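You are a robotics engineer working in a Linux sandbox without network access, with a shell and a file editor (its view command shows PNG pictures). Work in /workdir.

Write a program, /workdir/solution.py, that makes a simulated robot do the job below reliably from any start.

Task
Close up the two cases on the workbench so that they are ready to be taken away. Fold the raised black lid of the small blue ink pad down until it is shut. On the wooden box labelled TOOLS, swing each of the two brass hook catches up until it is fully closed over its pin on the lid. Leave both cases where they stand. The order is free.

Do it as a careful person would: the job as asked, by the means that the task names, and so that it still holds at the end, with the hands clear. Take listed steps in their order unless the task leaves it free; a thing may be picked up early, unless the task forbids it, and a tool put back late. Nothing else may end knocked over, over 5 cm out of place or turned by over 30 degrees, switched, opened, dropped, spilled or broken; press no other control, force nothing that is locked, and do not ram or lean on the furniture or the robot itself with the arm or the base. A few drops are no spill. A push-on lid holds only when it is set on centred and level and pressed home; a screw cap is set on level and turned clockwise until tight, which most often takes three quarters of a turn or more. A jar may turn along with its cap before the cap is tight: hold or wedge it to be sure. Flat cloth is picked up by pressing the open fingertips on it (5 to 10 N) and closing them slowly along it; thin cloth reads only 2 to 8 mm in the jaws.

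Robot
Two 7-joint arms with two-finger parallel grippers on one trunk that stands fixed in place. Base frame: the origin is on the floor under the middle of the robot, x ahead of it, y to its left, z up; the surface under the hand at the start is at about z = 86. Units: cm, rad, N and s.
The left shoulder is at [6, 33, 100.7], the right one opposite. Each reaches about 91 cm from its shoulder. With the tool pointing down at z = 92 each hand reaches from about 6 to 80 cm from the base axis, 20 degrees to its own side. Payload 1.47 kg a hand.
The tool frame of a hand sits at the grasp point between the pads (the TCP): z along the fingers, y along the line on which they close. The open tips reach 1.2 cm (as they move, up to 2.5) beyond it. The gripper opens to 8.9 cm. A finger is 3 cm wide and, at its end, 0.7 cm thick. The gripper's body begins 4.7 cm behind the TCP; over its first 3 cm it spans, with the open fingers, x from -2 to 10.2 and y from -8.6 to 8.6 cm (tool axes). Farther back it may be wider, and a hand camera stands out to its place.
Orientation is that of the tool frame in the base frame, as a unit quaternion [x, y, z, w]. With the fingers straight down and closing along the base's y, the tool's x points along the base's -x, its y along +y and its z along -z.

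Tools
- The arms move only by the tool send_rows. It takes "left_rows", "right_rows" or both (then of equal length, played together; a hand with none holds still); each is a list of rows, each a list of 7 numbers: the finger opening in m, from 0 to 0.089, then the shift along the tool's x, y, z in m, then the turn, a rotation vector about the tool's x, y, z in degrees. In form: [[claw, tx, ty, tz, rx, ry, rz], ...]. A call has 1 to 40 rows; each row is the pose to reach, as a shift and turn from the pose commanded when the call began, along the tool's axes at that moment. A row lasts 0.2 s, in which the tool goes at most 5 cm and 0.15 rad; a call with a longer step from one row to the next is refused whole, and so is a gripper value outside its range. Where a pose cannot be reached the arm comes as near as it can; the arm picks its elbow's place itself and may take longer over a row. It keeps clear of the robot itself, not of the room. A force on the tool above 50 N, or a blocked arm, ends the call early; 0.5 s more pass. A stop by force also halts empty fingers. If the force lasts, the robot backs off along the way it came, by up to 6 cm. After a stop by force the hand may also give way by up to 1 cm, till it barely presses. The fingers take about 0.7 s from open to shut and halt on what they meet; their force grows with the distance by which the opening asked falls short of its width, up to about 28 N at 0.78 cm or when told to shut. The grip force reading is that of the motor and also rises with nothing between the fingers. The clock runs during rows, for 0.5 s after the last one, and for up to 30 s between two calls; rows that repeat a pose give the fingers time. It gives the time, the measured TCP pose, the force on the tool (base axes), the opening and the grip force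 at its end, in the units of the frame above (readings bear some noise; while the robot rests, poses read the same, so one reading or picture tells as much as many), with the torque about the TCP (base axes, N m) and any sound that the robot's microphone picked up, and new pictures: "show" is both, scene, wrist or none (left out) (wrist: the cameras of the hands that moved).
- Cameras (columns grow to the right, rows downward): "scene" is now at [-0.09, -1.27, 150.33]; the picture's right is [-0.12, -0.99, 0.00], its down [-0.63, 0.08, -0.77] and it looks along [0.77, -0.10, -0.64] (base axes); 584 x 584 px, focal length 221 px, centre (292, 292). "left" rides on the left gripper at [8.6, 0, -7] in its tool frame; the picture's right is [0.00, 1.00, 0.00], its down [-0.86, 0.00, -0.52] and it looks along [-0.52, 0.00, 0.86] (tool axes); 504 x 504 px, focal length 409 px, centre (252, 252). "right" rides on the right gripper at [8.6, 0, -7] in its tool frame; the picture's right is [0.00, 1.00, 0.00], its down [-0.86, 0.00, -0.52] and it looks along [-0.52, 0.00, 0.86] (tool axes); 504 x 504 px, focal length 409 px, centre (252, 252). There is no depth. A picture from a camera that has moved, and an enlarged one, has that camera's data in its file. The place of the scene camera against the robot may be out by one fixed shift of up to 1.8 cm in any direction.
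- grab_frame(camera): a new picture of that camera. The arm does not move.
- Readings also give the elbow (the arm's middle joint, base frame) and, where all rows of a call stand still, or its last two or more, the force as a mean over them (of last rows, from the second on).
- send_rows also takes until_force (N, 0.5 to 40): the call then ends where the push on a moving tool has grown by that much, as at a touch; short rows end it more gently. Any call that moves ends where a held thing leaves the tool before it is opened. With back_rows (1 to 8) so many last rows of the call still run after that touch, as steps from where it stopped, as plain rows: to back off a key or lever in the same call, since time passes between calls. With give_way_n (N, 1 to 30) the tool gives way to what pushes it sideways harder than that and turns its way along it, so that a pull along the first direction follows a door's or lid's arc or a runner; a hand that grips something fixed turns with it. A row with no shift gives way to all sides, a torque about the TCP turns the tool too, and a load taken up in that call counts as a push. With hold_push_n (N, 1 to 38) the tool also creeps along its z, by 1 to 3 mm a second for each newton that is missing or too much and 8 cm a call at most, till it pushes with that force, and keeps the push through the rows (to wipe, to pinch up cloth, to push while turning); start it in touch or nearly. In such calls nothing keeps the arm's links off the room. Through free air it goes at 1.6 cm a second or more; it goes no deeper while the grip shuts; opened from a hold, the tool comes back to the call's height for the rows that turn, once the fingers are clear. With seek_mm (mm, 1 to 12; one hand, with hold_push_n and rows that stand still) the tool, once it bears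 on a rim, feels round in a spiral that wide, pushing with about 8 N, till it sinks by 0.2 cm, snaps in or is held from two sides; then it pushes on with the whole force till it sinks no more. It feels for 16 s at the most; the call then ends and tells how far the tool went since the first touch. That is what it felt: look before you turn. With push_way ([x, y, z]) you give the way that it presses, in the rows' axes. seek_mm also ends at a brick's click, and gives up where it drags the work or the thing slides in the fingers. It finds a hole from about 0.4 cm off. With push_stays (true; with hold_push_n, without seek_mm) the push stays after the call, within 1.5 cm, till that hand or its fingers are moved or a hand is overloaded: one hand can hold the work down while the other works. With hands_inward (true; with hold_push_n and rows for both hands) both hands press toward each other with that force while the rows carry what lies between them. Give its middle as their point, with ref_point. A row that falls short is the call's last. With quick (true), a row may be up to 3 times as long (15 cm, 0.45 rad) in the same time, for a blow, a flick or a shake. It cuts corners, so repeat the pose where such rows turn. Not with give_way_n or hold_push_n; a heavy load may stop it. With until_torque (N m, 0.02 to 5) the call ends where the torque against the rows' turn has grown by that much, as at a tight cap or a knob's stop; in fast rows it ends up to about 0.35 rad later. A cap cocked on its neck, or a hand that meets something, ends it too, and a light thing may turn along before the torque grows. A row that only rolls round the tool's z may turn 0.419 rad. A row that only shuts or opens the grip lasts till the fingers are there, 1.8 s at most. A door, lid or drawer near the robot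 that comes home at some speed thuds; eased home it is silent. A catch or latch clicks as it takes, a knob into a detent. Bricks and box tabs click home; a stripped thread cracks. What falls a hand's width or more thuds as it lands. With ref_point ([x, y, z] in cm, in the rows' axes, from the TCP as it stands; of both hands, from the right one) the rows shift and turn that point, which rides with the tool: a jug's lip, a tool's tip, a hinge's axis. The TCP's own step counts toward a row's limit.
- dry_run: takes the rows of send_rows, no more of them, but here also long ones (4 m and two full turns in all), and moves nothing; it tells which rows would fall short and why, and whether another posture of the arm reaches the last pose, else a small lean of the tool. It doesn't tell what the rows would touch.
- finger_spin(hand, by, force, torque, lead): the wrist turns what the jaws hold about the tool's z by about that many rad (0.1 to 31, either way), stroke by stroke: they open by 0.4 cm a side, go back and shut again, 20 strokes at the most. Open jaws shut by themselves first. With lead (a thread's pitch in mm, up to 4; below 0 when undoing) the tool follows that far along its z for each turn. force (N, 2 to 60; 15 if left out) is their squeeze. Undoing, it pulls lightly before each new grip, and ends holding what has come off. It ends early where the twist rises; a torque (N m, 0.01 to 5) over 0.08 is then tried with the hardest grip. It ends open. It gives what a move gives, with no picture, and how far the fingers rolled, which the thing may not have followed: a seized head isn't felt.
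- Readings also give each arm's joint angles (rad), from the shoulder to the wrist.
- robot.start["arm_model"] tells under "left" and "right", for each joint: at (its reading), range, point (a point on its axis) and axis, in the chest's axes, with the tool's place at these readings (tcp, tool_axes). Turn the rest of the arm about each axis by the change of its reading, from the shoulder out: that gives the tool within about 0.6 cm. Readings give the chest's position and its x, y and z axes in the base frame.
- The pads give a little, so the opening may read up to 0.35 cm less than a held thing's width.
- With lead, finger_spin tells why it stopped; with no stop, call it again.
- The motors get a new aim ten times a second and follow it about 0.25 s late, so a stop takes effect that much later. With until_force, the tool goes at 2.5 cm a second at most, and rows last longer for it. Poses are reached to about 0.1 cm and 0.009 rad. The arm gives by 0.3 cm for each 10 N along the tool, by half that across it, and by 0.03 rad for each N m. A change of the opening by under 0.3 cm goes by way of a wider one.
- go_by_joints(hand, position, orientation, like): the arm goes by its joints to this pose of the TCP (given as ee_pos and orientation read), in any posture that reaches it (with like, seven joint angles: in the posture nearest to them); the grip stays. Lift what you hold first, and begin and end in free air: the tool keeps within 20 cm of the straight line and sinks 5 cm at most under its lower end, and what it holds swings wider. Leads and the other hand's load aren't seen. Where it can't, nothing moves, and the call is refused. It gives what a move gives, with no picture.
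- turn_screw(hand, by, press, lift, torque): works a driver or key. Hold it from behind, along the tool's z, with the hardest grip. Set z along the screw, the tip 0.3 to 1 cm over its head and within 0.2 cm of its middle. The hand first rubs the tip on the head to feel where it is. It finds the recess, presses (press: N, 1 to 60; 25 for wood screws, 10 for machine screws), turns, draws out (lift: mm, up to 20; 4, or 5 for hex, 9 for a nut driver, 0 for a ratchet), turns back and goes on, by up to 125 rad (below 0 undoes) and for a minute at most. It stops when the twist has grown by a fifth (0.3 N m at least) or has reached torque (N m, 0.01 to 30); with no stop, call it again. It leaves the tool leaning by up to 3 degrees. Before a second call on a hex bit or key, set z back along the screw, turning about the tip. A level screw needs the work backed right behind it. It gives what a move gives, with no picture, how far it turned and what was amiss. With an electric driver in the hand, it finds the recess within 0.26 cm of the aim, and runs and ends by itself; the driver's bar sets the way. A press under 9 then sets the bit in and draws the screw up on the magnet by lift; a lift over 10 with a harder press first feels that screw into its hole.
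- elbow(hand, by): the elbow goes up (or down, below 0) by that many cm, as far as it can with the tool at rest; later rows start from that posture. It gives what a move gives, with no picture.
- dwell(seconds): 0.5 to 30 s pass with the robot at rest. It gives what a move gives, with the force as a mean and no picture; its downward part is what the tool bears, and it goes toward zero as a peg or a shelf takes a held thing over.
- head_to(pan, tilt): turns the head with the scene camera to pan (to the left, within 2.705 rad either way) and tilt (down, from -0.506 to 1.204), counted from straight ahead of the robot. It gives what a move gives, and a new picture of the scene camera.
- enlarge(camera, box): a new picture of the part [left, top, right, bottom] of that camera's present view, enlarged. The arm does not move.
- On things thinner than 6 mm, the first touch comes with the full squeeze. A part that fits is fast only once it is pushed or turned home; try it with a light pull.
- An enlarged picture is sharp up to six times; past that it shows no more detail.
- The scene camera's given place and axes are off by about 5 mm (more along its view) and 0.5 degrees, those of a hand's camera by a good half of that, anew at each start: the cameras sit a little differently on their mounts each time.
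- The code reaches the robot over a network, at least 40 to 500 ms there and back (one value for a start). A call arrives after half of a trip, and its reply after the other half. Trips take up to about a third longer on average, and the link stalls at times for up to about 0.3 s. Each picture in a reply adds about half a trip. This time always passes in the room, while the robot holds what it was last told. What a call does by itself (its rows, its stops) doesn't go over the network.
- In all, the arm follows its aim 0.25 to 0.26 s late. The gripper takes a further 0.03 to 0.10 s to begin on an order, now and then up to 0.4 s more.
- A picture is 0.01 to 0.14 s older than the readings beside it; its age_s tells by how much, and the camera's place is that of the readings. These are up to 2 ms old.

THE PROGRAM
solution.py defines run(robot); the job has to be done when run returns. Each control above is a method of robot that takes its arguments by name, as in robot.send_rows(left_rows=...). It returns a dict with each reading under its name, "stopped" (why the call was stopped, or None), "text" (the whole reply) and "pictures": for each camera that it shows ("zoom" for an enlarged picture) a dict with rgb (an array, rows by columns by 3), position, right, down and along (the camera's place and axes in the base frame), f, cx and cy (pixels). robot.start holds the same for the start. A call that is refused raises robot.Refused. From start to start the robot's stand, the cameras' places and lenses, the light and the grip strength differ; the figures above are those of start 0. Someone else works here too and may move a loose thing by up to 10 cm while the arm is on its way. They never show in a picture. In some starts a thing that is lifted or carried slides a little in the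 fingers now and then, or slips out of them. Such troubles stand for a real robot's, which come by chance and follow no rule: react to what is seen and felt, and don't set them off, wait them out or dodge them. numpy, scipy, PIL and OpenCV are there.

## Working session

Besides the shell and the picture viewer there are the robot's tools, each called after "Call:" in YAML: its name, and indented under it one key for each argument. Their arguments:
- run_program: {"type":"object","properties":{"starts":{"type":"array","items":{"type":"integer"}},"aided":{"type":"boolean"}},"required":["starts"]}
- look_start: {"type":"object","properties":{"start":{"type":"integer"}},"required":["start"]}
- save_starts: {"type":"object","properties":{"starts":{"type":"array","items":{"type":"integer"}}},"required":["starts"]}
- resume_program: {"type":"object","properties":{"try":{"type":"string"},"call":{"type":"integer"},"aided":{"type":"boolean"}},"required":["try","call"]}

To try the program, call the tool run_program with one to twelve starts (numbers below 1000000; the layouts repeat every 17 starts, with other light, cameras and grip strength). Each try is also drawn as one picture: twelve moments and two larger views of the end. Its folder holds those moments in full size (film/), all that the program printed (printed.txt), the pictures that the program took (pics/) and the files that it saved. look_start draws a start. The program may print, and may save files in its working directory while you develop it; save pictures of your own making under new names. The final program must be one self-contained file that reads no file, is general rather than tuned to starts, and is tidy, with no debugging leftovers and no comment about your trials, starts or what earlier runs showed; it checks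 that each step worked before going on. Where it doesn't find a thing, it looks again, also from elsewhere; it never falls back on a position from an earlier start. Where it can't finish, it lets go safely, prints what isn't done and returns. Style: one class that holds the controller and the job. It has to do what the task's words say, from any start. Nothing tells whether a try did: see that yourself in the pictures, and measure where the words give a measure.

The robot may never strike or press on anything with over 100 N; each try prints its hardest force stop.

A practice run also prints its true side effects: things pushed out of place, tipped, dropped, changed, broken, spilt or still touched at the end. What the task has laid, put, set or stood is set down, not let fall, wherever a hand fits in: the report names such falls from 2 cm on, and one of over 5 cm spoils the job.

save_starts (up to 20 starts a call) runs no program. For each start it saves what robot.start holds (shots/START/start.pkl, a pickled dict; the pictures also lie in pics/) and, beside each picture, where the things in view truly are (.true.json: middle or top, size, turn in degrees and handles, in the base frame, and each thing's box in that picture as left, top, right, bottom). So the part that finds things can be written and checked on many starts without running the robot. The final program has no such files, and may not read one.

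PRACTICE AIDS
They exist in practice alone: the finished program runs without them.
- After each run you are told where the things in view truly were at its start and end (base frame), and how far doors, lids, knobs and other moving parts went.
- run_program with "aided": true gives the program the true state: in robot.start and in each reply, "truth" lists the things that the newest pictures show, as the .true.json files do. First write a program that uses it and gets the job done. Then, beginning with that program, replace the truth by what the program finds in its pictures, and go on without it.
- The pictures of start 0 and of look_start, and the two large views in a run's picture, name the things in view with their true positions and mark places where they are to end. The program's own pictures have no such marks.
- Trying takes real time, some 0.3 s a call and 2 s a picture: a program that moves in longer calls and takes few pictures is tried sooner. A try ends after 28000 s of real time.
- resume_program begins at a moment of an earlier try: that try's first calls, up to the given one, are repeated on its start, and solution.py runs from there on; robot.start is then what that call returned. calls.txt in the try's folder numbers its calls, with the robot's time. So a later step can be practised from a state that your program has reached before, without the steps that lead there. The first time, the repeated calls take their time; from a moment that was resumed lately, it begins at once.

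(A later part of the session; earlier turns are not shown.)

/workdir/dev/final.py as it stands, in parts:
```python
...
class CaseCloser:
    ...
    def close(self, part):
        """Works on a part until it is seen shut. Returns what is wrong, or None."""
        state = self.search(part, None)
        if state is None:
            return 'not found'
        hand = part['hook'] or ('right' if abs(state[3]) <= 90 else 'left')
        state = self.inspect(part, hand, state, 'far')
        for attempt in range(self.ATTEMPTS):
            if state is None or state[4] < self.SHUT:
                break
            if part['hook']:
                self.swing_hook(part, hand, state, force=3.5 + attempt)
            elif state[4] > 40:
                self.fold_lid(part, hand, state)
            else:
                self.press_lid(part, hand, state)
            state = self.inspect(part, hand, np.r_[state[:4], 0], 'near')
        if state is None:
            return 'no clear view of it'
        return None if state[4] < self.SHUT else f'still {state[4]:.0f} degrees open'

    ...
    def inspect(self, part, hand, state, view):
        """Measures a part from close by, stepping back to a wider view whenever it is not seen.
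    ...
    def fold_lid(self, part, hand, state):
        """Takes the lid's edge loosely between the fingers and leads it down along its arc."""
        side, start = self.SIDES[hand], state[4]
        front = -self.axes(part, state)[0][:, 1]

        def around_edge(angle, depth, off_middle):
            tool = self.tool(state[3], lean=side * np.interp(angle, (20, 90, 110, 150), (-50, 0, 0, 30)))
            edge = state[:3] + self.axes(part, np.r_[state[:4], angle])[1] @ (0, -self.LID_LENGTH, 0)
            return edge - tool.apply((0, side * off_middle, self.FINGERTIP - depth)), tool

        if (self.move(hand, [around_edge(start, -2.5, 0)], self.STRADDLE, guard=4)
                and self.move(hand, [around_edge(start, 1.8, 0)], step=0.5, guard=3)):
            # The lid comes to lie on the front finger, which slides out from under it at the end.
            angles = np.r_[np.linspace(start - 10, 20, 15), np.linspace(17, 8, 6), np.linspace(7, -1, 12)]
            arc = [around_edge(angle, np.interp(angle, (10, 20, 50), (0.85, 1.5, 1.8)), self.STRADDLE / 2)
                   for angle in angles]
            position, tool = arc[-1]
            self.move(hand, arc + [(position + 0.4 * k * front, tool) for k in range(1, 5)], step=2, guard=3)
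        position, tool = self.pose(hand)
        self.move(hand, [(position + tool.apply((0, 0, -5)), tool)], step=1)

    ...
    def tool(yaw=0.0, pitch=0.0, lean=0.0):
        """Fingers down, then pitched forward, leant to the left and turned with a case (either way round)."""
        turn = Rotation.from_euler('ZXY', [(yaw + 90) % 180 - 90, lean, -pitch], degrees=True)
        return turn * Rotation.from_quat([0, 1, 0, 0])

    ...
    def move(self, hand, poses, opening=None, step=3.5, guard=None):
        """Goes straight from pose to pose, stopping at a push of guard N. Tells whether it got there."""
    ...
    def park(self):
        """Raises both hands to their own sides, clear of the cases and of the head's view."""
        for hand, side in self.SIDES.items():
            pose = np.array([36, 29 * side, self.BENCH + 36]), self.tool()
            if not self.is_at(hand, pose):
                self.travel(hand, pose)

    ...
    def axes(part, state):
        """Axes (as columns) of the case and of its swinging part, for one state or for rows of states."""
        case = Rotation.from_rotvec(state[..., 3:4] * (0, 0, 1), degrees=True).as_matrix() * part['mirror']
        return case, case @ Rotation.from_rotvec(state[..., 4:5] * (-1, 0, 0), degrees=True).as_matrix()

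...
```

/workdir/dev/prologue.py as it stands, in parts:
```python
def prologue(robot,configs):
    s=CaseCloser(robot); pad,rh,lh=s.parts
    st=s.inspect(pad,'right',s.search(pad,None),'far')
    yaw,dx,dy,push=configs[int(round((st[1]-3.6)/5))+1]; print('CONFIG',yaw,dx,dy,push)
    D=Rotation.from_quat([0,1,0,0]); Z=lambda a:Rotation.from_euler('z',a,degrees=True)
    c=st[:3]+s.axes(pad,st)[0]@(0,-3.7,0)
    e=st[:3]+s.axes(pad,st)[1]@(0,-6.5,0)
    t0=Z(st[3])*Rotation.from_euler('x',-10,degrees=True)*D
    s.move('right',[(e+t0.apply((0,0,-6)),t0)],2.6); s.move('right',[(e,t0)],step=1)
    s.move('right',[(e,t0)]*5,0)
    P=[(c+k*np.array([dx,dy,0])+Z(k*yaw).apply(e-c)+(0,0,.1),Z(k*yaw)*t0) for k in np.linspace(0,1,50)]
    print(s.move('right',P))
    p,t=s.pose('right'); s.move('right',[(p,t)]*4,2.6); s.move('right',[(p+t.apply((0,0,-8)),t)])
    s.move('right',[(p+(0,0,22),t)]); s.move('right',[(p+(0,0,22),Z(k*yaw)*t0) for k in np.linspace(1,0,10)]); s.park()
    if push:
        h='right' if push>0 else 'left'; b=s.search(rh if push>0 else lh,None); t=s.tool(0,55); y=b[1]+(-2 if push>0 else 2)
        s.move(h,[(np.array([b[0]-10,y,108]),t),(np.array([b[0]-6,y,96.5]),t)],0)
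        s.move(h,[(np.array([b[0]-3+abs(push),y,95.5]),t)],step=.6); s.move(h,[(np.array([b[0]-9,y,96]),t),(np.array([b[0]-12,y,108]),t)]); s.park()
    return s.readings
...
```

Call:
run_program:
  starts: [34,33,35]

```text
start 34: the program ran to its end; ended at 202 s after 65 calls; force stops 0; side effects: ink pad was pushed out of place; picture: runs/021_start34/film.png
truly, at the start (base frame, cm): ink pad lid middle [42.0, -0.5, 91.5], turned to 100.2 degrees (shut 0.0, open 150.0); left tool box catch middle [57.7, 12.1, 99.6], turned to 70.0 degrees (shut 0.0, open 70.0); right tool box catch middle [57.7, -18.1, 99.6], turned to 70.0 degrees (shut 0.0, open 70.0); ink pad middle [42.0, -5.0, 86.8], turned 0.0 degrees; tool box lid middle [67.9, -3.0, 103.5], turned to -0.0 degrees (shut 0.0, open 105.0)
truly, at the end (base frame, cm): ink pad lid middle [39.0, -13.1, 87.7], turned to -0.0 degrees (shut 0.0, open 150.0); left tool box catch middle [59.0, 9.2, 101.9], turned to 0.0 degrees (shut 0.0, open 70.0); right tool box catch middle [61.8, -17.0, 101.9], turned to 0.0 degrees (shut 0.0, open 70.0); ink pad middle [38.9, -12.8, 86.8], turned 25.0 degrees
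truly, parts that move: ink pad lid turns from 0 (shut) to 150 (open) degrees: 100.2 at the start, -0 to 102.3 on the way, -0 at the end; left tool box catch turns from 0 (shut) to 70 (open) degrees: 70 at the start, -0 to 70 on the way, 0 at the end; right tool box catch turns from 0 (shut) to 70 (open) degrees: 70 at the start, -0 to 70 on the way, 0 at the end; tool box lid turns from 0 (shut) to 105 (open) degrees: -0 at the start, -0 to -0 on the way, -0 at the end
CONFIG 25 -3 -8 5
True
ink pad lid: shut
right hook: shut
left hook: shut

start 33: the program ran to its end; ended at 211 s after 75 calls; force stops 0; side effects: ink pad was pushed out of place; picture: runs/021_start33/film.png
truly, at the start (base frame, cm): ink pad lid middle [42.0, 4.5, 91.5], turned to 100.2 degrees (shut 0.0, open 150.0); left tool box catch middle [57.7, 17.1, 99.6], turned to 70.0 degrees (shut 0.0, open 70.0); right tool box catch middle [57.7, -13.1, 99.6], turned to 70.0 degrees (shut 0.0, open 70.0); ink pad middle [42.0, 0.0, 86.8], turned 0.0 degrees; tool box lid middle [67.9, 2.0, 103.5], turned to -0.0 degrees (shut 0.0, open 105.0)
truly, at the end (base frame, cm): ink pad lid middle [48.6, 15.0, 89.5], turned to 150.0 degrees (shut 0.0, open 150.0); left tool box catch middle [63.4, 16.1, 101.9], turned to 0.0 degrees (shut 0.0, open 70.0); right tool box catch middle [59.5, -10.0, 101.9], turned to 0.0 degrees (shut 0.0, open 70.0); ink pad middle [45.2, 8.7, 86.8], turned -28.0 degrees
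truly, parts that move: ink pad lid turns from 0 (shut) to 150 (open) degrees: 100.2 at the start, 100.2 to 150 on the way, 150 at the end; left tool box catch turns from 0 (shut) to 70 (open) degrees: 70 at the start, -0 to 70 on the way, 0 at the end; right tool box catch turns from 0 (shut) to 70 (open) degrees: 70 at the start, -0 to 70 on the way, 0 at the end; tool box lid turns from 0 (shut) to 105 (open) degrees: -0 at the start, -0 to -0 on the way, -0 at the end
CONFIG -25 3 9 -5
True
NOT DONE: ink pad lid: still 150 degrees open
right hook: shut
left hook: shut

start 35: the program ran to its end; ended at 197 s after 60 calls; force stops 0; side effects: ink pad was pushed out of place; picture: runs/021_start35/film.png
truly, at the start (base frame, cm): ink pad lid middle [42.0, 9.5, 91.5], turned to 100.2 degrees (shut 0.0, open 150.0); left tool box catch middle [57.7, 22.0, 99.6], turned to 70.0 degrees (shut 0.0, open 70.0); right tool box catch middle [57.7, -8.1, 99.6], turned to 70.0 degrees (shut 0.0, open 70.0); ink pad middle [42.0, 5.0, 86.8], turned 0.0 degrees; tool box lid middle [67.9, 7.0, 103.5], turned to -0.0 degrees (shut 0.0, open 105.0)
truly, at the end (base frame, cm): ink pad lid middle [38.4, 4.6, 87.7], turned to -0.0 degrees (shut 0.0, open 150.0); left tool box catch middle [61.8, 20.6, 101.9], turned to 0.0 degrees (shut 0.0, open 70.0); right tool box catch middle [62.4, -5.8, 101.9], turned to 0.0 degrees (shut 0.0, open 70.0); ink pad middle [38.1, 4.6, 86.8], turned 90.0 degrees
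truly, parts that move: ink pad lid turns from 0 (shut) to 150 (open) degrees: 100.2 at the start, -0 to 102.3 on the way, -0 at the end; left tool box catch turns from 0 (shut) to 70 (open) degrees: 70 at the start, -0 to 70 on the way, 0 at the end; right tool box catch turns from 0 (shut) to 70 (open) degrees: 70 at the start, -0 to 70 on the way, 0 at the end; tool box lid turns from 0 (shut) to 105 (open) degrees: -0 at the start, -0 to 8.4 on the way, -0 at the end
CONFIG 90 -4 0 0
True
ink pad lid: shut
right hook: shut
left hook: shut
```

```bash
cd /workdir; for k in 33 35; do echo == $k; grep -v "hook\|MOVE left" runs/021_start$k/log.txt | head -22 | sed -e 's/goal//' -e 's/: the force on the tool[a-z ]*//' | cut -c1-215; done
```

```text
== 33
61.2 LOC 1 ink pad lid [ 48.84  12.28  87.6  -27.97 149.07] | [(62, 0.65, -28, 149), (28, 0.15, 153, 111)] 87.6
67.1 MOVE right 1 {} True  [ 47.15   9.1  111.6 ] err [ 0.22 -0.28  0.18] 0.008 F [0.5, 0.0, 0.1]  q [0.901, 0.625, -0.424, 0.757, 0.44, 1.88, -1.995] 
67.1 LOC 2 ink pad lid [ 47.13  11.77  87.6  -27.49 150.53] | [(117, 0.76, -27, 151), (116, 0.76, -27, 151), (58, 0.39, 152, 82)] 87.6
75.8 MOVE right 1 {'guard': 6} True  [ 50.31  17.87 100.9 ] err [-0.11  0.11 -0.15] 0.009 F [-0.2, 0.3, 0.3]  q [0.941, 1.009, -0.407, 0.412, 0.356, 1.752, -1.88] 
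75.8 LOC 3 ink pad lid [ 47.05  11.76  87.6  -27.59 150.47] | [(155, 0.67, -28, 150), (155, 0.65, -28, 150), (78, 0.6, 153, 95)] 87.6
79.0 MOVE right 1 {'guard': 4} False  [51.36 20.02 95.74] err [-1.19 -2.04  5.04] 0.522 F [0.6, 0.1, 0.6]  q [0.941, 1.009, -0.407, 0.414, 0.356, 1.752, -1.88] 
79.9 MOVE right 1 {'step': 1} False  [ 50.21  17.97 105.78] err [-0.17 -0.03 -4.77] 0.002 F [0.1, -0.2, 0.6]  q [0.948, 0.995, -0.412, 0.431, 0.356, 1.749, -1.881] 
84.0 MOVE right 1 {'guard': 6} True  [ 46.12   9.99 100.9 ] err [-0.09  0.01 -0.1 ] 0.003 F [-0.5, -0.5, -0.3]  q [1.248, 0.443, -0.564, 1.403, 0.236, 1.361, -1.984] 
84.0 LOC 4 ink pad lid [ 47.04  11.8   87.6  -27.55 149.28] | [(213, 0.76, -28, 149), (212, 0.76, -28, 149), (95, 0.26, 152, 147), (-12, 0.19, -41, -1)] 87.6
90.6 MOVE right 1 {'guard': 4} False  [51.3  19.96 95.9 ] err [-3.12 -6.22  2.94] 0.312 F [-0.9, -0.2, -0.4]  q [0.944, 1.016, -0.389, 0.429, 0.269, 1.916, -1.892] 
91.4 MOVE right 1 {'step': 1} False  [ 48.64  14.63 103.74] err [-0.51 -0.98 -4.72] 0.0 F [-0.6, 0.1, -0.2]  q [0.948, 1.007, -0.391, 0.44, 0.267, 1.915, -1.895] 
93.8 MOVE right 1 {'guard': 6} True  [ 46.12  10.03 100.9 ] err [-0.06  0.02 -0.01] 0.009 F [0.1, -0.3, 0.5]  q [1.286, 0.459, -0.618, 1.396, 0.258, 1.37, -1.993] 
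93.8 LOC 5 ink pad lid [ 47.07  11.79  87.6  -27.63 149.54] | [(219, 0.76, -28, 150), (219, 0.76, -28, 150), (114, 0.29, 152, 74), (-26, 0.16, 133, 45)] 87.6
100.1 MOVE right 1 {'guard': 4} False  [51.35 19.97 95.86] err [-3.29 -6.1   2.87] 0.313 F [0.3, -0.4, -0.4]  q [0.916, 1.009, -0.244, 0.431, 0.145, 1.909, -1.864] 
101.0 MOVE right 1 {'step': 1} False  [ 48.51  14.78 103.63] err [-0.56 -0.99 -4.59] 0.003 F [-0.6, 0.2, 0.1]  q [0.92, 0.997, -0.246, 0.443, 0.145, 1.908, -1.864] 
103.4 MOVE right 1 {'guard': 6} True  [ 46.14  10.02 100.9 ] err [ 0.1   0.27 -0.14] 0.002 F [0.5, -0.2, -0.1]  q [0.976, 0.41, -0.201, 1.393, 0.082, 1.344, -1.887] 
103.4 LOC 6 ink pad lid [ 47.06  11.78  87.6  -27.63 149.62] | [(214, 0.75, -28, 150), (213, 0.75, -28, 150), (212, 0.75, -28, 150), (108, 0.47, 152, 75)] 87.6
110.5 MOVE right 1 {'guard': 4} False  [51.35 19.97 95.85] err [-3.27 -6.28  3.41] 0.339 F [0.2, -0.3, -0.3]  q [0.92, 0.873, -0.176, 0.66, 0.084, 1.789, -1.854] 
111.5 MOVE right 1 {'step': 1} False  [ 48.49  14.48 104.18] err [-0.46 -0.64 -3.98] 0.006 F [-0.4, 0.6, 1.8]  q [0.894, 0.981, -0.159, 0.433, 0.086, 1.909, -1.845] 
113.9 MOVE right 1 {'guard': 6} True  [ 46.14  10.01 100.9 ] err [ 0.15 -0.1  -0.2 ] 0.004 F [0.8, -0.2, 1.2]  q [0.96, 0.403, -0.185, 1.401, 0.072, 1.346, -1.883] 
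113.9 LOC 7 ink pad lid [ 47.05  11.79  87.6  -27.67 149.64] | [(209, 0.76, -28, 150), (207, 0.75, -28, 149), (118, 0.44, 152, 75)] 87.6
120.1 MOVE right 1 {} True  [ 36. -29. 122.] err [-0.1  -0.23 -0.05] 0.003 F [0.8, -0.7, 0.2]  q [0.841, -0.527, -0.422, 1.724, -0.218, 1.895, -2.742] 
== 35
52.1 LOC 1 ink pad lid [ 36.21   5.    87.6   89.45 104.56] | [(43, 0.68, 89, 105), (10, 0.39, -91, 55)] 87.6
59.5 MOVE right 1 {} False  [ 39.81   4.97 111.6 ] err [-0.07 -2.27  0.47] 0.102 F [-0.2, 0.5, -0.4]  q [0.223, 1.253, 2.307, 1.166, -1.51, 2.564, -3.06] 
67.6 LOC 2 ink pad lid [ 34.74   4.61  87.6   89.53 103.1 ] | [(107, 0.68, 90, 103), (103, 0.68, 90, 103), (51, 0.38, -90, 87)] 87.6
76.0 MOVE right 1 {'guard': 6} True  [ 32.95   4.63 100.9 ] err [-0.04 -0.06 -0.04] 0.003 F [-0.5, 0.4, 0.2]  q [0.169, -0.065, 0.761, 1.972, 0.045, 1.218, 2.494] 
76.0 LOC 3 ink pad lid [ 34.78   4.62  87.6   89.45 102.79] | [(199, 0.73, 89, 103), (198, 0.73, 90, 103), (112, 0.2, -91, 119)] 87.6
80.2 MOVE right 1 {'guard': 4} True  [ 33.03   4.64 100.2 ] err [-0.02  0.07  0.08] 0.003 F [-0.2, -0.3, 0.3]  q [0.169, -0.052, 0.763, 1.979, 0.037, 1.204, 2.499] 
82.8 MOVE right 1 {'step': 0.5, 'guard': 3} True  [33.03  4.64 95.9 ] err [ 0.09 -0.    0.06] 0.005 F [-0.1, -0.6, 0.0]  q [0.175, -0.017, 0.766, 2.079, 0.017, 1.072, 2.513] 
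88.1 MOVE right 37 {'step': 2, 'guard': 3} False  [44.63  4.53 89.45] err [-2.69  0.77  4.45] 0.07 F [0.7, -0.2, 0.7] stopped in row 16 (right hand): the arm was blocked (hand on q [0.227, 0.887, 0.675, 1.084, 0.087
90.1 MOVE right 1 {'step': 1} True  [45.55  5.2  97.36] err [ 0.16  0.14 -0.1 ] 0.012 F [-1.9, 1.5, -1.1]  q [0.414, 1.15, 0.641, 0.424, 0.035, 2.21, 2.463] THUD
94.8 MOVE right 1 {'guard': 6} True  [ 36.78   4.61 100.9 ] err [-0.04 -0.23  0.05] 0.016 F [0.4, -0.2, -0.7]  q [0.134, 0.045, 0.759, 1.878, -0.026, 1.243, 2.473] THUD
94.8 LOC 4 ink pad lid [34.65  4.66 87.6  89.51 -0.59] | [(75, 0.72, 90, -1), (73, 0.72, 89, 0), (45, 0.51, -89, 18), (43, 0.39, 90, 125)] 87.6
101.7 MOVE right 1 {} True  [ 36. -29. 122.] err [-0.12 -0.05 -0.03] 0.004 F [-0.9, 0.3, 0.4]  q [-0.497, -0.508, 0.377, 1.724, 0.19, 1.888, 3.035] 
107.9 MOVE right 1 {} True  [ 47.27  -0.4  112.4 ] err [0.18 0.05 0.04] 0.007 F [-0.1, -0.6, -0.3]  q [-1.194, -1.328, 0.958, 1.817, 1.18, 1.553, 3.061] 
116.9 MOVE right 1 {'guard': 6} True  [ 55.11  -7.09 106.4 ] err [ 0.   -0.02  0.01] 0.01 F [-0.2, 0.6, 0.4]  q [-1.176, -1.56, 1.134, 2.189, 1.56, 1.082, 2.831] 
124.2 MOVE right 1 {'guard': 4} True  [ 55.46 -10.05  96.89] err [-0.06 -0.04  0.03] 0.003 F [-0.3, -0.9, -0.2]  q [-1.072, -1.592, 1.426, 2.361, 1.848, 0.787, 2.688] 
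130.8 MOVE right 1 {'step': 0.18, 'guard': 3} False  [61.96 -9.91 96.89] err [-1.71 -0.09  0.02] 0.003 F [-0.7, 0.6, -0.8] stopped in row 29 (right hand)[-1.241, -1.574, 1.436, 2.217, 1.887, 0.789, 2.653] 
135.2 MOVE right 18 {'guard': 6} True  [ 59.77  -8.66 102.54] err [-0.01  0.03  0.01] 0.003 F [-0.6, -1.9, -1.0]  q [-1.239, -1.52, 1.318, 2.171, 1.724, 0.845, 2.724] 
138.4 MOVE right 17 {'guard': 3.5} False  [ 59.73  -6.72 102.95] err [ 0.01 -1.03 -0.09] 0.009 F [0.3, -0.6, 0.1] stopped in row 12 (right hand)[-1.234, -1.524, 1.316, 2.154, 1.707, 0.834, 2.758] 
140.1 MOVE right 2 {'step': 1} True  [ 55.76  -8.64 102.86] err [ 0.02 -0.07 -0.06] 0.003 F [-0.1, -0.5, 0.9]  q [-1.105, -1.536, 1.288, 2.286, 1.681, 0.85, 2.745] 
142.5 MOVE right 1 {'guard': 6} True  [ 55.17  -7.07 106.4 ] err [0.01 0.07 0.11] 0.005 F [-0.1, 1.2, -0.3]  q [-1.131, -1.449, 1.182, 2.182, 1.484, 0.972, 2.838] 
147.9 MOVE right 1 {} True  [ 36. -29. 122.] err [ 0.05 -0.02  0.04] 0.003 F [0.6, 0.0, -0.2]  q [-1.248, -0.759, 0.656, 1.681, 0.494, 2.049, 2.648] 
```

View /workdir/runs/021_start33/film.png

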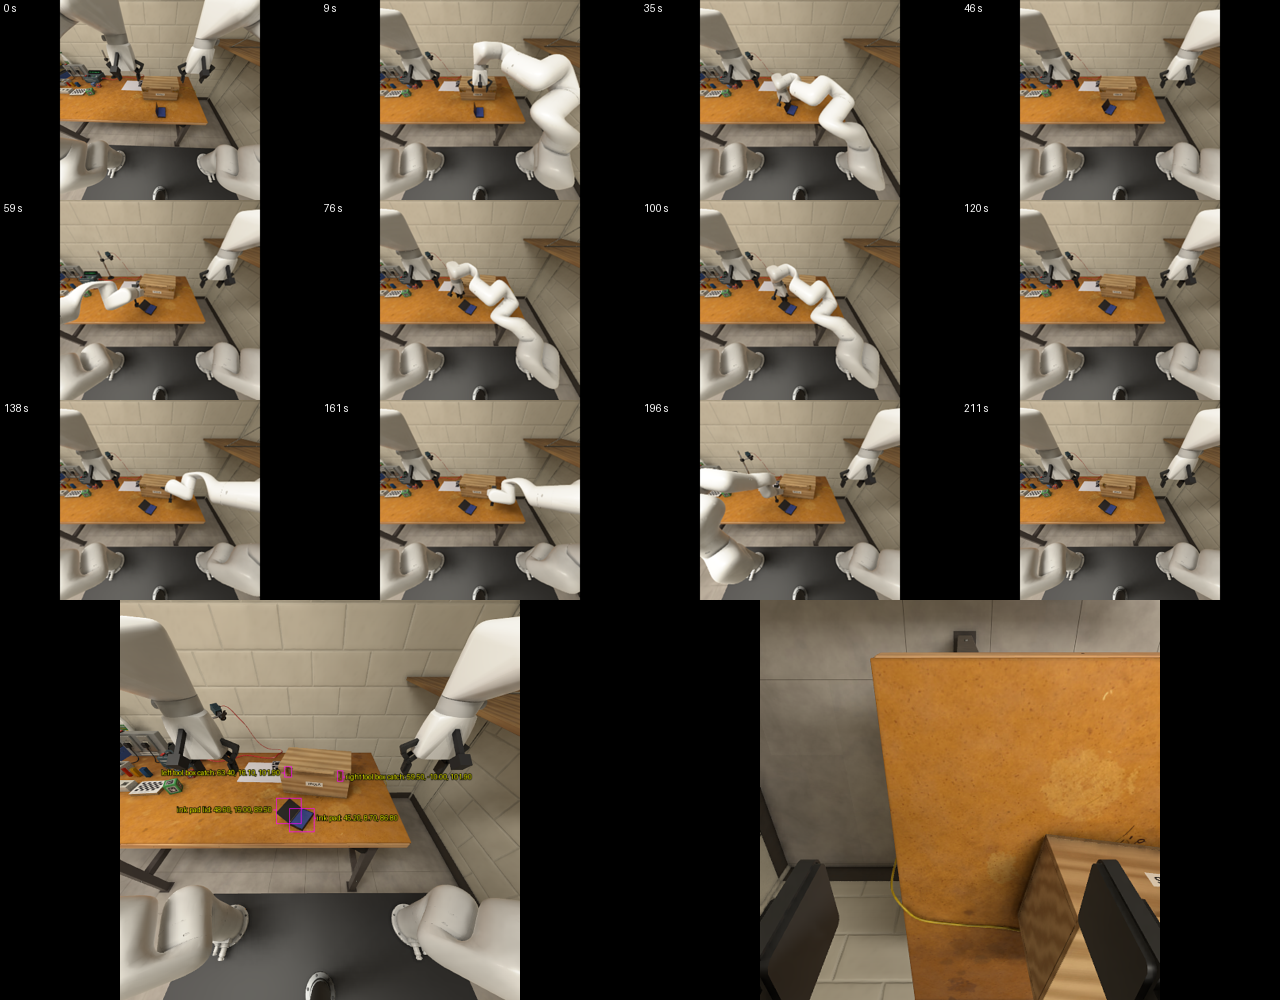

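View /workdir/runs/021_start35/film.png

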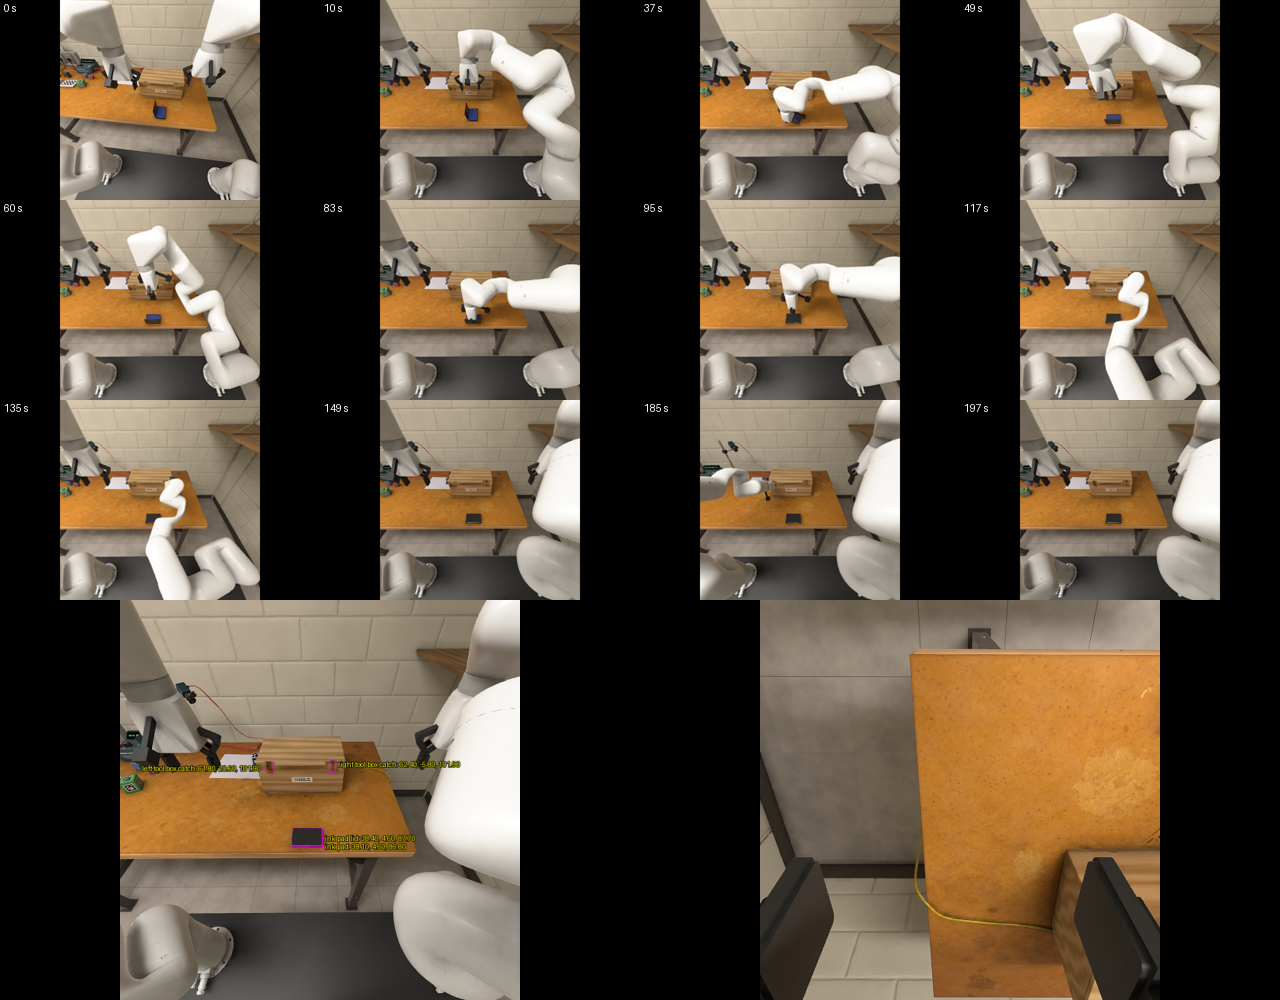

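```bash
cd /workdir
python3 - <<'EOF'
s=open('dev/final.py').read()
s=s.replace("""        hand = part['hook'] or ('right' if abs(state[3]) <= 90 else 'left')
""","""        # A hook takes the hand on its side, the lid the one on the side toward which the wrist will lean.
        wrist = state[:3] + self.axes(part, state)[0] @ (0, -13, 0)
        hand = part['hook'] or ('left' if wrist[1] > 0 else 'right')
""")
s=s.replace("""        side, start = self.SIDES[hand], state[4]
        front = -self.axes(part, state)[0][:, 1]
""","""        start, front = state[4], -self.axes(part, state)[0][:, 1]
        side = np.sign(front @ self.tool(state[3]).apply((0, 1, 0)))
""")
open('dev/final.py','w').write(s)
p=open('dev/prologue.py').read()
p=p.replace("    D=Rotation.from_quat","    H='left' if dy>0 and st[1]>0 else 'right'\n    if H=='left': s.park(); st=s.inspect(pad,H,st,'far')\n    D=Rotation.from_quat")
a=p.index("    s.move('right',[(e+t0"); b=p.index("    if push:")
p=p[:a]+p[a:b].replace("'right'","H")+p[b:]
open('dev/prologue.py','w').write(p)
EOF
(cat dev/final.py dev/logwrap.py; echo "CONFIGS=[(-180,0,0,0),(0,5,8.5,0),(0,0,10,0)]"; cat dev/prologue.py) > solution.py; python3 -m py_compile solution.py
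```

```text
(no output)
```

Call:
run_program:
  starts: [34,33,35]

```text
start 34: the program ran to its end; ended at 183 s after 59 calls; force stops 0; side effects: ink pad was pushed out of place; picture: runs/022_start34/film.png
truly, at the start (base frame, cm): ink pad lid middle [42.0, -0.5, 91.5], turned to 100.2 degrees (shut 0.0, open 150.0); left tool box catch middle [57.7, 12.1, 99.6], turned to 70.0 degrees (shut 0.0, open 70.0); right tool box catch middle [57.7, -18.1, 99.6], turned to 70.0 degrees (shut 0.0, open 70.0); ink pad middle [42.0, -5.0, 86.8], turned 0.0 degrees; tool box lid middle [67.9, -3.0, 103.5], turned to -0.0 degrees (shut 0.0, open 105.0)
truly, at the end (base frame, cm): ink pad lid middle [41.6, -4.8, 87.7], turned to -0.0 degrees (shut 0.0, open 150.0); left tool box catch middle [57.8, 10.2, 101.9], turned to 0.0 degrees (shut 0.0, open 70.0); right tool box catch middle [57.7, -16.2, 101.9], turned to 0.0 degrees (shut 0.0, open 70.0); ink pad middle [41.6, -5.0, 86.8], turned -180.0 degrees
truly, parts that move: ink pad lid turns from 0 (shut) to 150 (open) degrees: 100.2 at the start, -0 to 100.4 on the way, -0 at the end; left tool box catch turns from 0 (shut) to 70 (open) degrees: 70 at the start, -0 to 70 on the way, 0 at the end; right tool box catch turns from 0 (shut) to 70 (open) degrees: 70 at the start, -0 to 70 on the way, 0 at the end; tool box lid turns from 0 (shut) to 105 (open) degrees: -0 at the start, -0 to -0 on the way, -0 at the end
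CONFIG -180 0 0 0
True
ink pad lid: shut
right hook: shut
left hook: shut

start 33: the program ran to its end; ended at 167 s after 56 calls; force stops 0; side effects: ink pad was pushed out of place; picture: runs/022_start33/film.png
truly, at the start (base frame, cm): ink pad lid middle [42.0, 4.5, 91.5], turned to 100.2 degrees (shut 0.0, open 150.0); left tool box catch middle [57.7, 17.1, 99.6], turned to 70.0 degrees (shut 0.0, open 70.0); right tool box catch middle [57.7, -13.1, 99.6], turned to 70.0 degrees (shut 0.0, open 70.0); ink pad middle [42.0, 0.0, 86.8], turned 0.0 degrees; tool box lid middle [67.9, 2.0, 103.5], turned to -0.0 degrees (shut 0.0, open 105.0)
truly, at the end (base frame, cm): ink pad lid middle [47.0, 12.6, 91.4], turned to 102.2 degrees (shut 0.0, open 150.0); left tool box catch middle [57.7, 15.2, 101.9], turned to 0.0 degrees (shut 0.0, open 70.0); right tool box catch middle [57.7, -11.2, 101.9], turned to 0.0 degrees (shut 0.0, open 70.0); ink pad middle [47.0, 8.0, 86.8], turned 0.0 degrees
truly, parts that move: ink pad lid turns from 0 (shut) to 150 (open) degrees: 100.2 at the start, 100.2 to 102.2 on the way, 102.2 at the end; left tool box catch turns from 0 (shut) to 70 (open) degrees: 70 at the start, -0 to 70 on the way, 0 at the end; right tool box catch turns from 0 (shut) to 70 (open) degrees: 70 at the start, -0 to 70 on the way, 0 at the end; tool box lid turns from 0 (shut) to 105 (open) degrees: -0 at the start, -0 to -0 on the way, -0 at the end
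CONFIG 0 5 8.5 0
True
NOT DONE: ink pad lid: a call was refused (it found no way there; nothing moved)
right hook: shut
left hook: shut

start 35: the program ran to its end; ended at 202 s after 64 calls; force stops 0; side effects: ink pad was pushed out of place; picture: runs/022_start35/film.png
truly, at the start (base frame, cm): ink pad lid middle [42.0, 9.5, 91.5], turned to 100.2 degrees (shut 0.0, open 150.0); left tool box catch middle [57.7, 22.0, 99.6], turned to 70.0 degrees (shut 0.0, open 70.0); right tool box catch middle [57.7, -8.1, 99.6], turned to 70.0 degrees (shut 0.0, open 70.0); ink pad middle [42.0, 5.0, 86.8], turned 0.0 degrees; tool box lid middle [67.9, 7.0, 103.5], turned to -0.0 degrees (shut 0.0, open 105.0)
truly, at the end (base frame, cm): ink pad lid middle [42.0, 14.5, 87.7], turned to -0.0 degrees (shut 0.0, open 150.0); left tool box catch middle [57.7, 20.2, 101.9], turned to 0.0 degrees (shut 0.0, open 70.0); right tool box catch middle [57.7, -6.2, 101.9], turned to 0.0 degrees (shut 0.0, open 70.0); ink pad middle [42.0, 14.8, 86.8], turned 0.0 degrees; tool box lid middle [67.9, 7.0, 103.5], turned to -0.0 degrees (shut 0.0, open 105.0)
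truly, parts that move: ink pad lid turns from 0 (shut) to 150 (open) degrees: 100.2 at the start, -0 to 102.6 on the way, -0 at the end; left tool box catch turns from 0 (shut) to 70 (open) degrees: 70 at the start, -0 to 70 on the way, 0 at the end; right tool box catch turns from 0 (shut) to 70 (open) degrees: 70 at the start, -0 to 70 on the way, 0 at the end; tool box lid turns from 0 (shut) to 105 (open) degrees: -0 at the start, -0 to -0 on the way, -0 at the end
CONFIG 0 0 10 0
True
ink pad lid: shut
right hook: shut
left hook: shut
```

```bash
cd /workdir; for k in 33 35 34; do echo == $k; awk '/hook/{exit} {print}' runs/022_start$k/log.txt | sed -e 's/goal//' -e 's/: the force on the tool[a-z ]*//' | cut -c1-215; done
```

```text
== 33
61.8 LOC 1 ink pad lid [ 48.91  11.98  87.6   -0.01 103.53] | [(54, 0.65, 0, 104), (35, 0.51, 180, 94)] 87.6
68.1 MOVE right 1 {} False  [ 48.91   8.38 111.6 ] err [-0.81 -2.16  0.58] 0.02 F [0.0, 0.3, -0.2]  q [0.791, 0.819, -0.483, 0.379, 0.515, 2.129, -2.47] 
71.5 MOVE right 1 {} True  [ 36. -29. 122.] err [-0.1  -0.15 -0.02] 0.006 F [0.0, 1.0, -1.1]  q [1.094, -0.592, -0.541, 1.712, -0.309, 1.934, -2.627] 
== 35
64.2 LOC 1 ink pad lid [ 43.52  18.94  87.6    0.34 103.68] | [(46, 0.59, 0, 104), (21, 0.29, -180, 106)] 87.6
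70.1 MOVE left 1 {} True  [ 43.55  15.34 111.6 ] err [-0.08  0.13  0.03] 0.005 F [-0.2, -0.1, -0.3]  q [0.969, -0.042, -0.562, 1.627, 0.059, 1.742, -2.717] 
70.1 LOC 2 ink pad lid [ 42.61  18.15  87.6    0.2  103.89] | [(109, 0.68, 0, 104), (109, 0.68, 0, 104), (66, 0.4, -180, 83)] 87.6
78.6 MOVE left 1 {'guard': 6} True  [ 42.61  20.05 100.9 ] err [ 0.05 -0.07 -0.11] 0.004 F [0.2, -0.3, -0.5]  q [0.965, -0.349, -0.55, 2.218, -0.19, 1.232, -2.634] 
78.6 LOC 3 ink pad lid [ 42.68  18.14  87.6    0.13 102.9 ] | [(188, 0.74, 0, 103), (188, 0.74, 0, 103), (114, 0.16, 180, 134)] 87.6
81.8 MOVE left 1 {'guard': 4} True  [ 42.67  19.91 100.2 ] err [-0.   -0.02  0.07] 0.003 F [0.3, 0.4, 0.2]  q [0.965, -0.346, -0.55, 2.231, -0.188, 1.216, -2.634] 
84.4 MOVE left 1 {'step': 0.5, 'guard': 3} True  [42.67 19.91 95.9 ] err [ 0.09  0.04 -0.01] 0.009 F [0.4, 0.7, -0.6]  q [0.956, -0.309, -0.569, 2.332, -0.19, 1.077, -2.634] 
94.0 MOVE left 37 {'step': 2, 'guard': 3} True  [42.7   8.29 89.45] err [-0.03  0.02  0.13] 0.008 F [0.2, 0.0, -0.3]  q [1.152, 0.52, -0.335, 1.696, -0.393, 1.62, -2.218] THUD
95.8 MOVE left 1 {'step': 1} True  [42.67  4.51 92.82] err [-0.01 -0.09 -0.  ] 0.007 F [-0.1, 0.2, -0.2]  q [1.162, 0.588, -0.312, 1.492, -0.375, 1.766, -2.244] 
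102.2 MOVE left 1 {'guard': 6} True  [ 42.68  16.14 100.9 ] err [ 0.08 -0.01 -0.03] 0.003 F [-0.3, 0.3, 0.0]  q [0.942, -0.271, -0.461, 2.169, -0.127, 1.22, -2.597] 
102.2 LOC 4 ink pad lid [42.65 18.38 87.6   0.16 -0.68] | [(96, 0.75, 0, -1), (94, 0.76, 0, -1), (60, 0.58, -180, 18), (13, 0.33, 0, 84)] 87.6
107.8 MOVE left 1 {} True  [ 36.  29. 122.] err [ 0.01  0.12 -0.1 ] 0.006 F [0.3, -0.3, -0.6]  q [0.888, -0.536, -0.449, 1.723, -0.23, 1.897, -2.721] 
== 34
48.6 LOC 1 ink pad lid [  41.77   -9.65   87.6  -179.47  100.37] | [(57, 0.65, -179, 100), (45, 0.56, 0, 91)] 87.6
54.4 MOVE left 1 {} True  [ 41.73  -6.05 111.6 ] err [ 0.06 -0.13 -0.14] 0.002 F [-0.6, 0.3, 1.3]  q [0.826, 0.382, -0.098, 1.101, 0.182, 1.815, -2.37] 
54.4 LOC 2 ink pad lid [  41.65   -8.5    87.6  -179.32  100.42] | [(98, 0.59, -179, 100), (97, 0.6, -179, 100), (69, 0.48, 1, 80)] 87.6
62.0 MOVE left 1 {'guard': 6} True  [ 41.67  -9.93 100.9 ] err [-0.11  0.04  0.02] 0.003 F [0.0, -0.3, 0.3]  q [0.932, 0.279, -0.063, 1.566, 0.017, 1.3, -2.265] 
62.0 LOC 3 ink pad lid [  41.69   -8.41   87.6  -179.59   99.03] | [(197, 0.71, -180, 99), (196, 0.71, -180, 99), (107, 0.2, 1, 127)] 87.6
66.1 MOVE left 1 {'guard': 4} True  [ 41.7   -9.65 100.3 ] err [-0.02 -0.02  0.15] 0.003 F [-0.3, 0.4, 0.9]  q [0.927, 0.276, -0.063, 1.585, 0.017, 1.283, -2.269] 
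68.7 MOVE left 1 {'step': 0.5, 'guard': 3} True  [41.7  -9.65 96.  ] err [-0.05  0.01 -0.19] 0.004 F [-0.1, -0.6, 0.7]  q [0.981, 0.298, -0.122, 1.688, 0.038, 1.161, -2.283] 
79.4 MOVE left 37 {'step': 2, 'guard': 3} True  [41.62  1.44 89.45] err [ 0.11 -0.06  0.05] 0.008 F [0.3, -1.0, -0.8]  q [-1.075, 1.051, 1.468, 2.527, -0.738, 0.272, -2.278] THUD
81.2 MOVE left 1 {'step': 1} True  [41.69  5.23 92.69] err [-0.08 -0.07  0.05] 0.0 F [0.9, -0.6, -0.4]  q [-1.274, 1.129, 1.621, 2.56, -0.696, 0.443, -2.318] 
87.6 MOVE left 1 {'guard': 6} True  [ 41.68  -6.41 100.9 ] err [ 0.02  0.07 -0.02] 0.004 F [-0.5, 0.5, -0.4]  q [-0.239, 0.524, 1.354, 1.669, -0.518, 1.379, -1.948] 
87.6 LOC 4 ink pad lid [  41.6    -8.68   87.6  -179.74   -0.84] | [(80, 0.75, -180, -1), (79, 0.75, -180, 0), (46, 0.43, 0, 24), (30, 0.37, -180, 83)] 87.6
93.4 MOVE left 1 {} True  [ 36.  29. 122.] err [0.1  0.02 0.1 ] 0.004 F [-0.6, -0.1, -0.1]  q [-1.459, 0.848, 2.475, 1.66, -0.579, 2.124, -2.267] 
```

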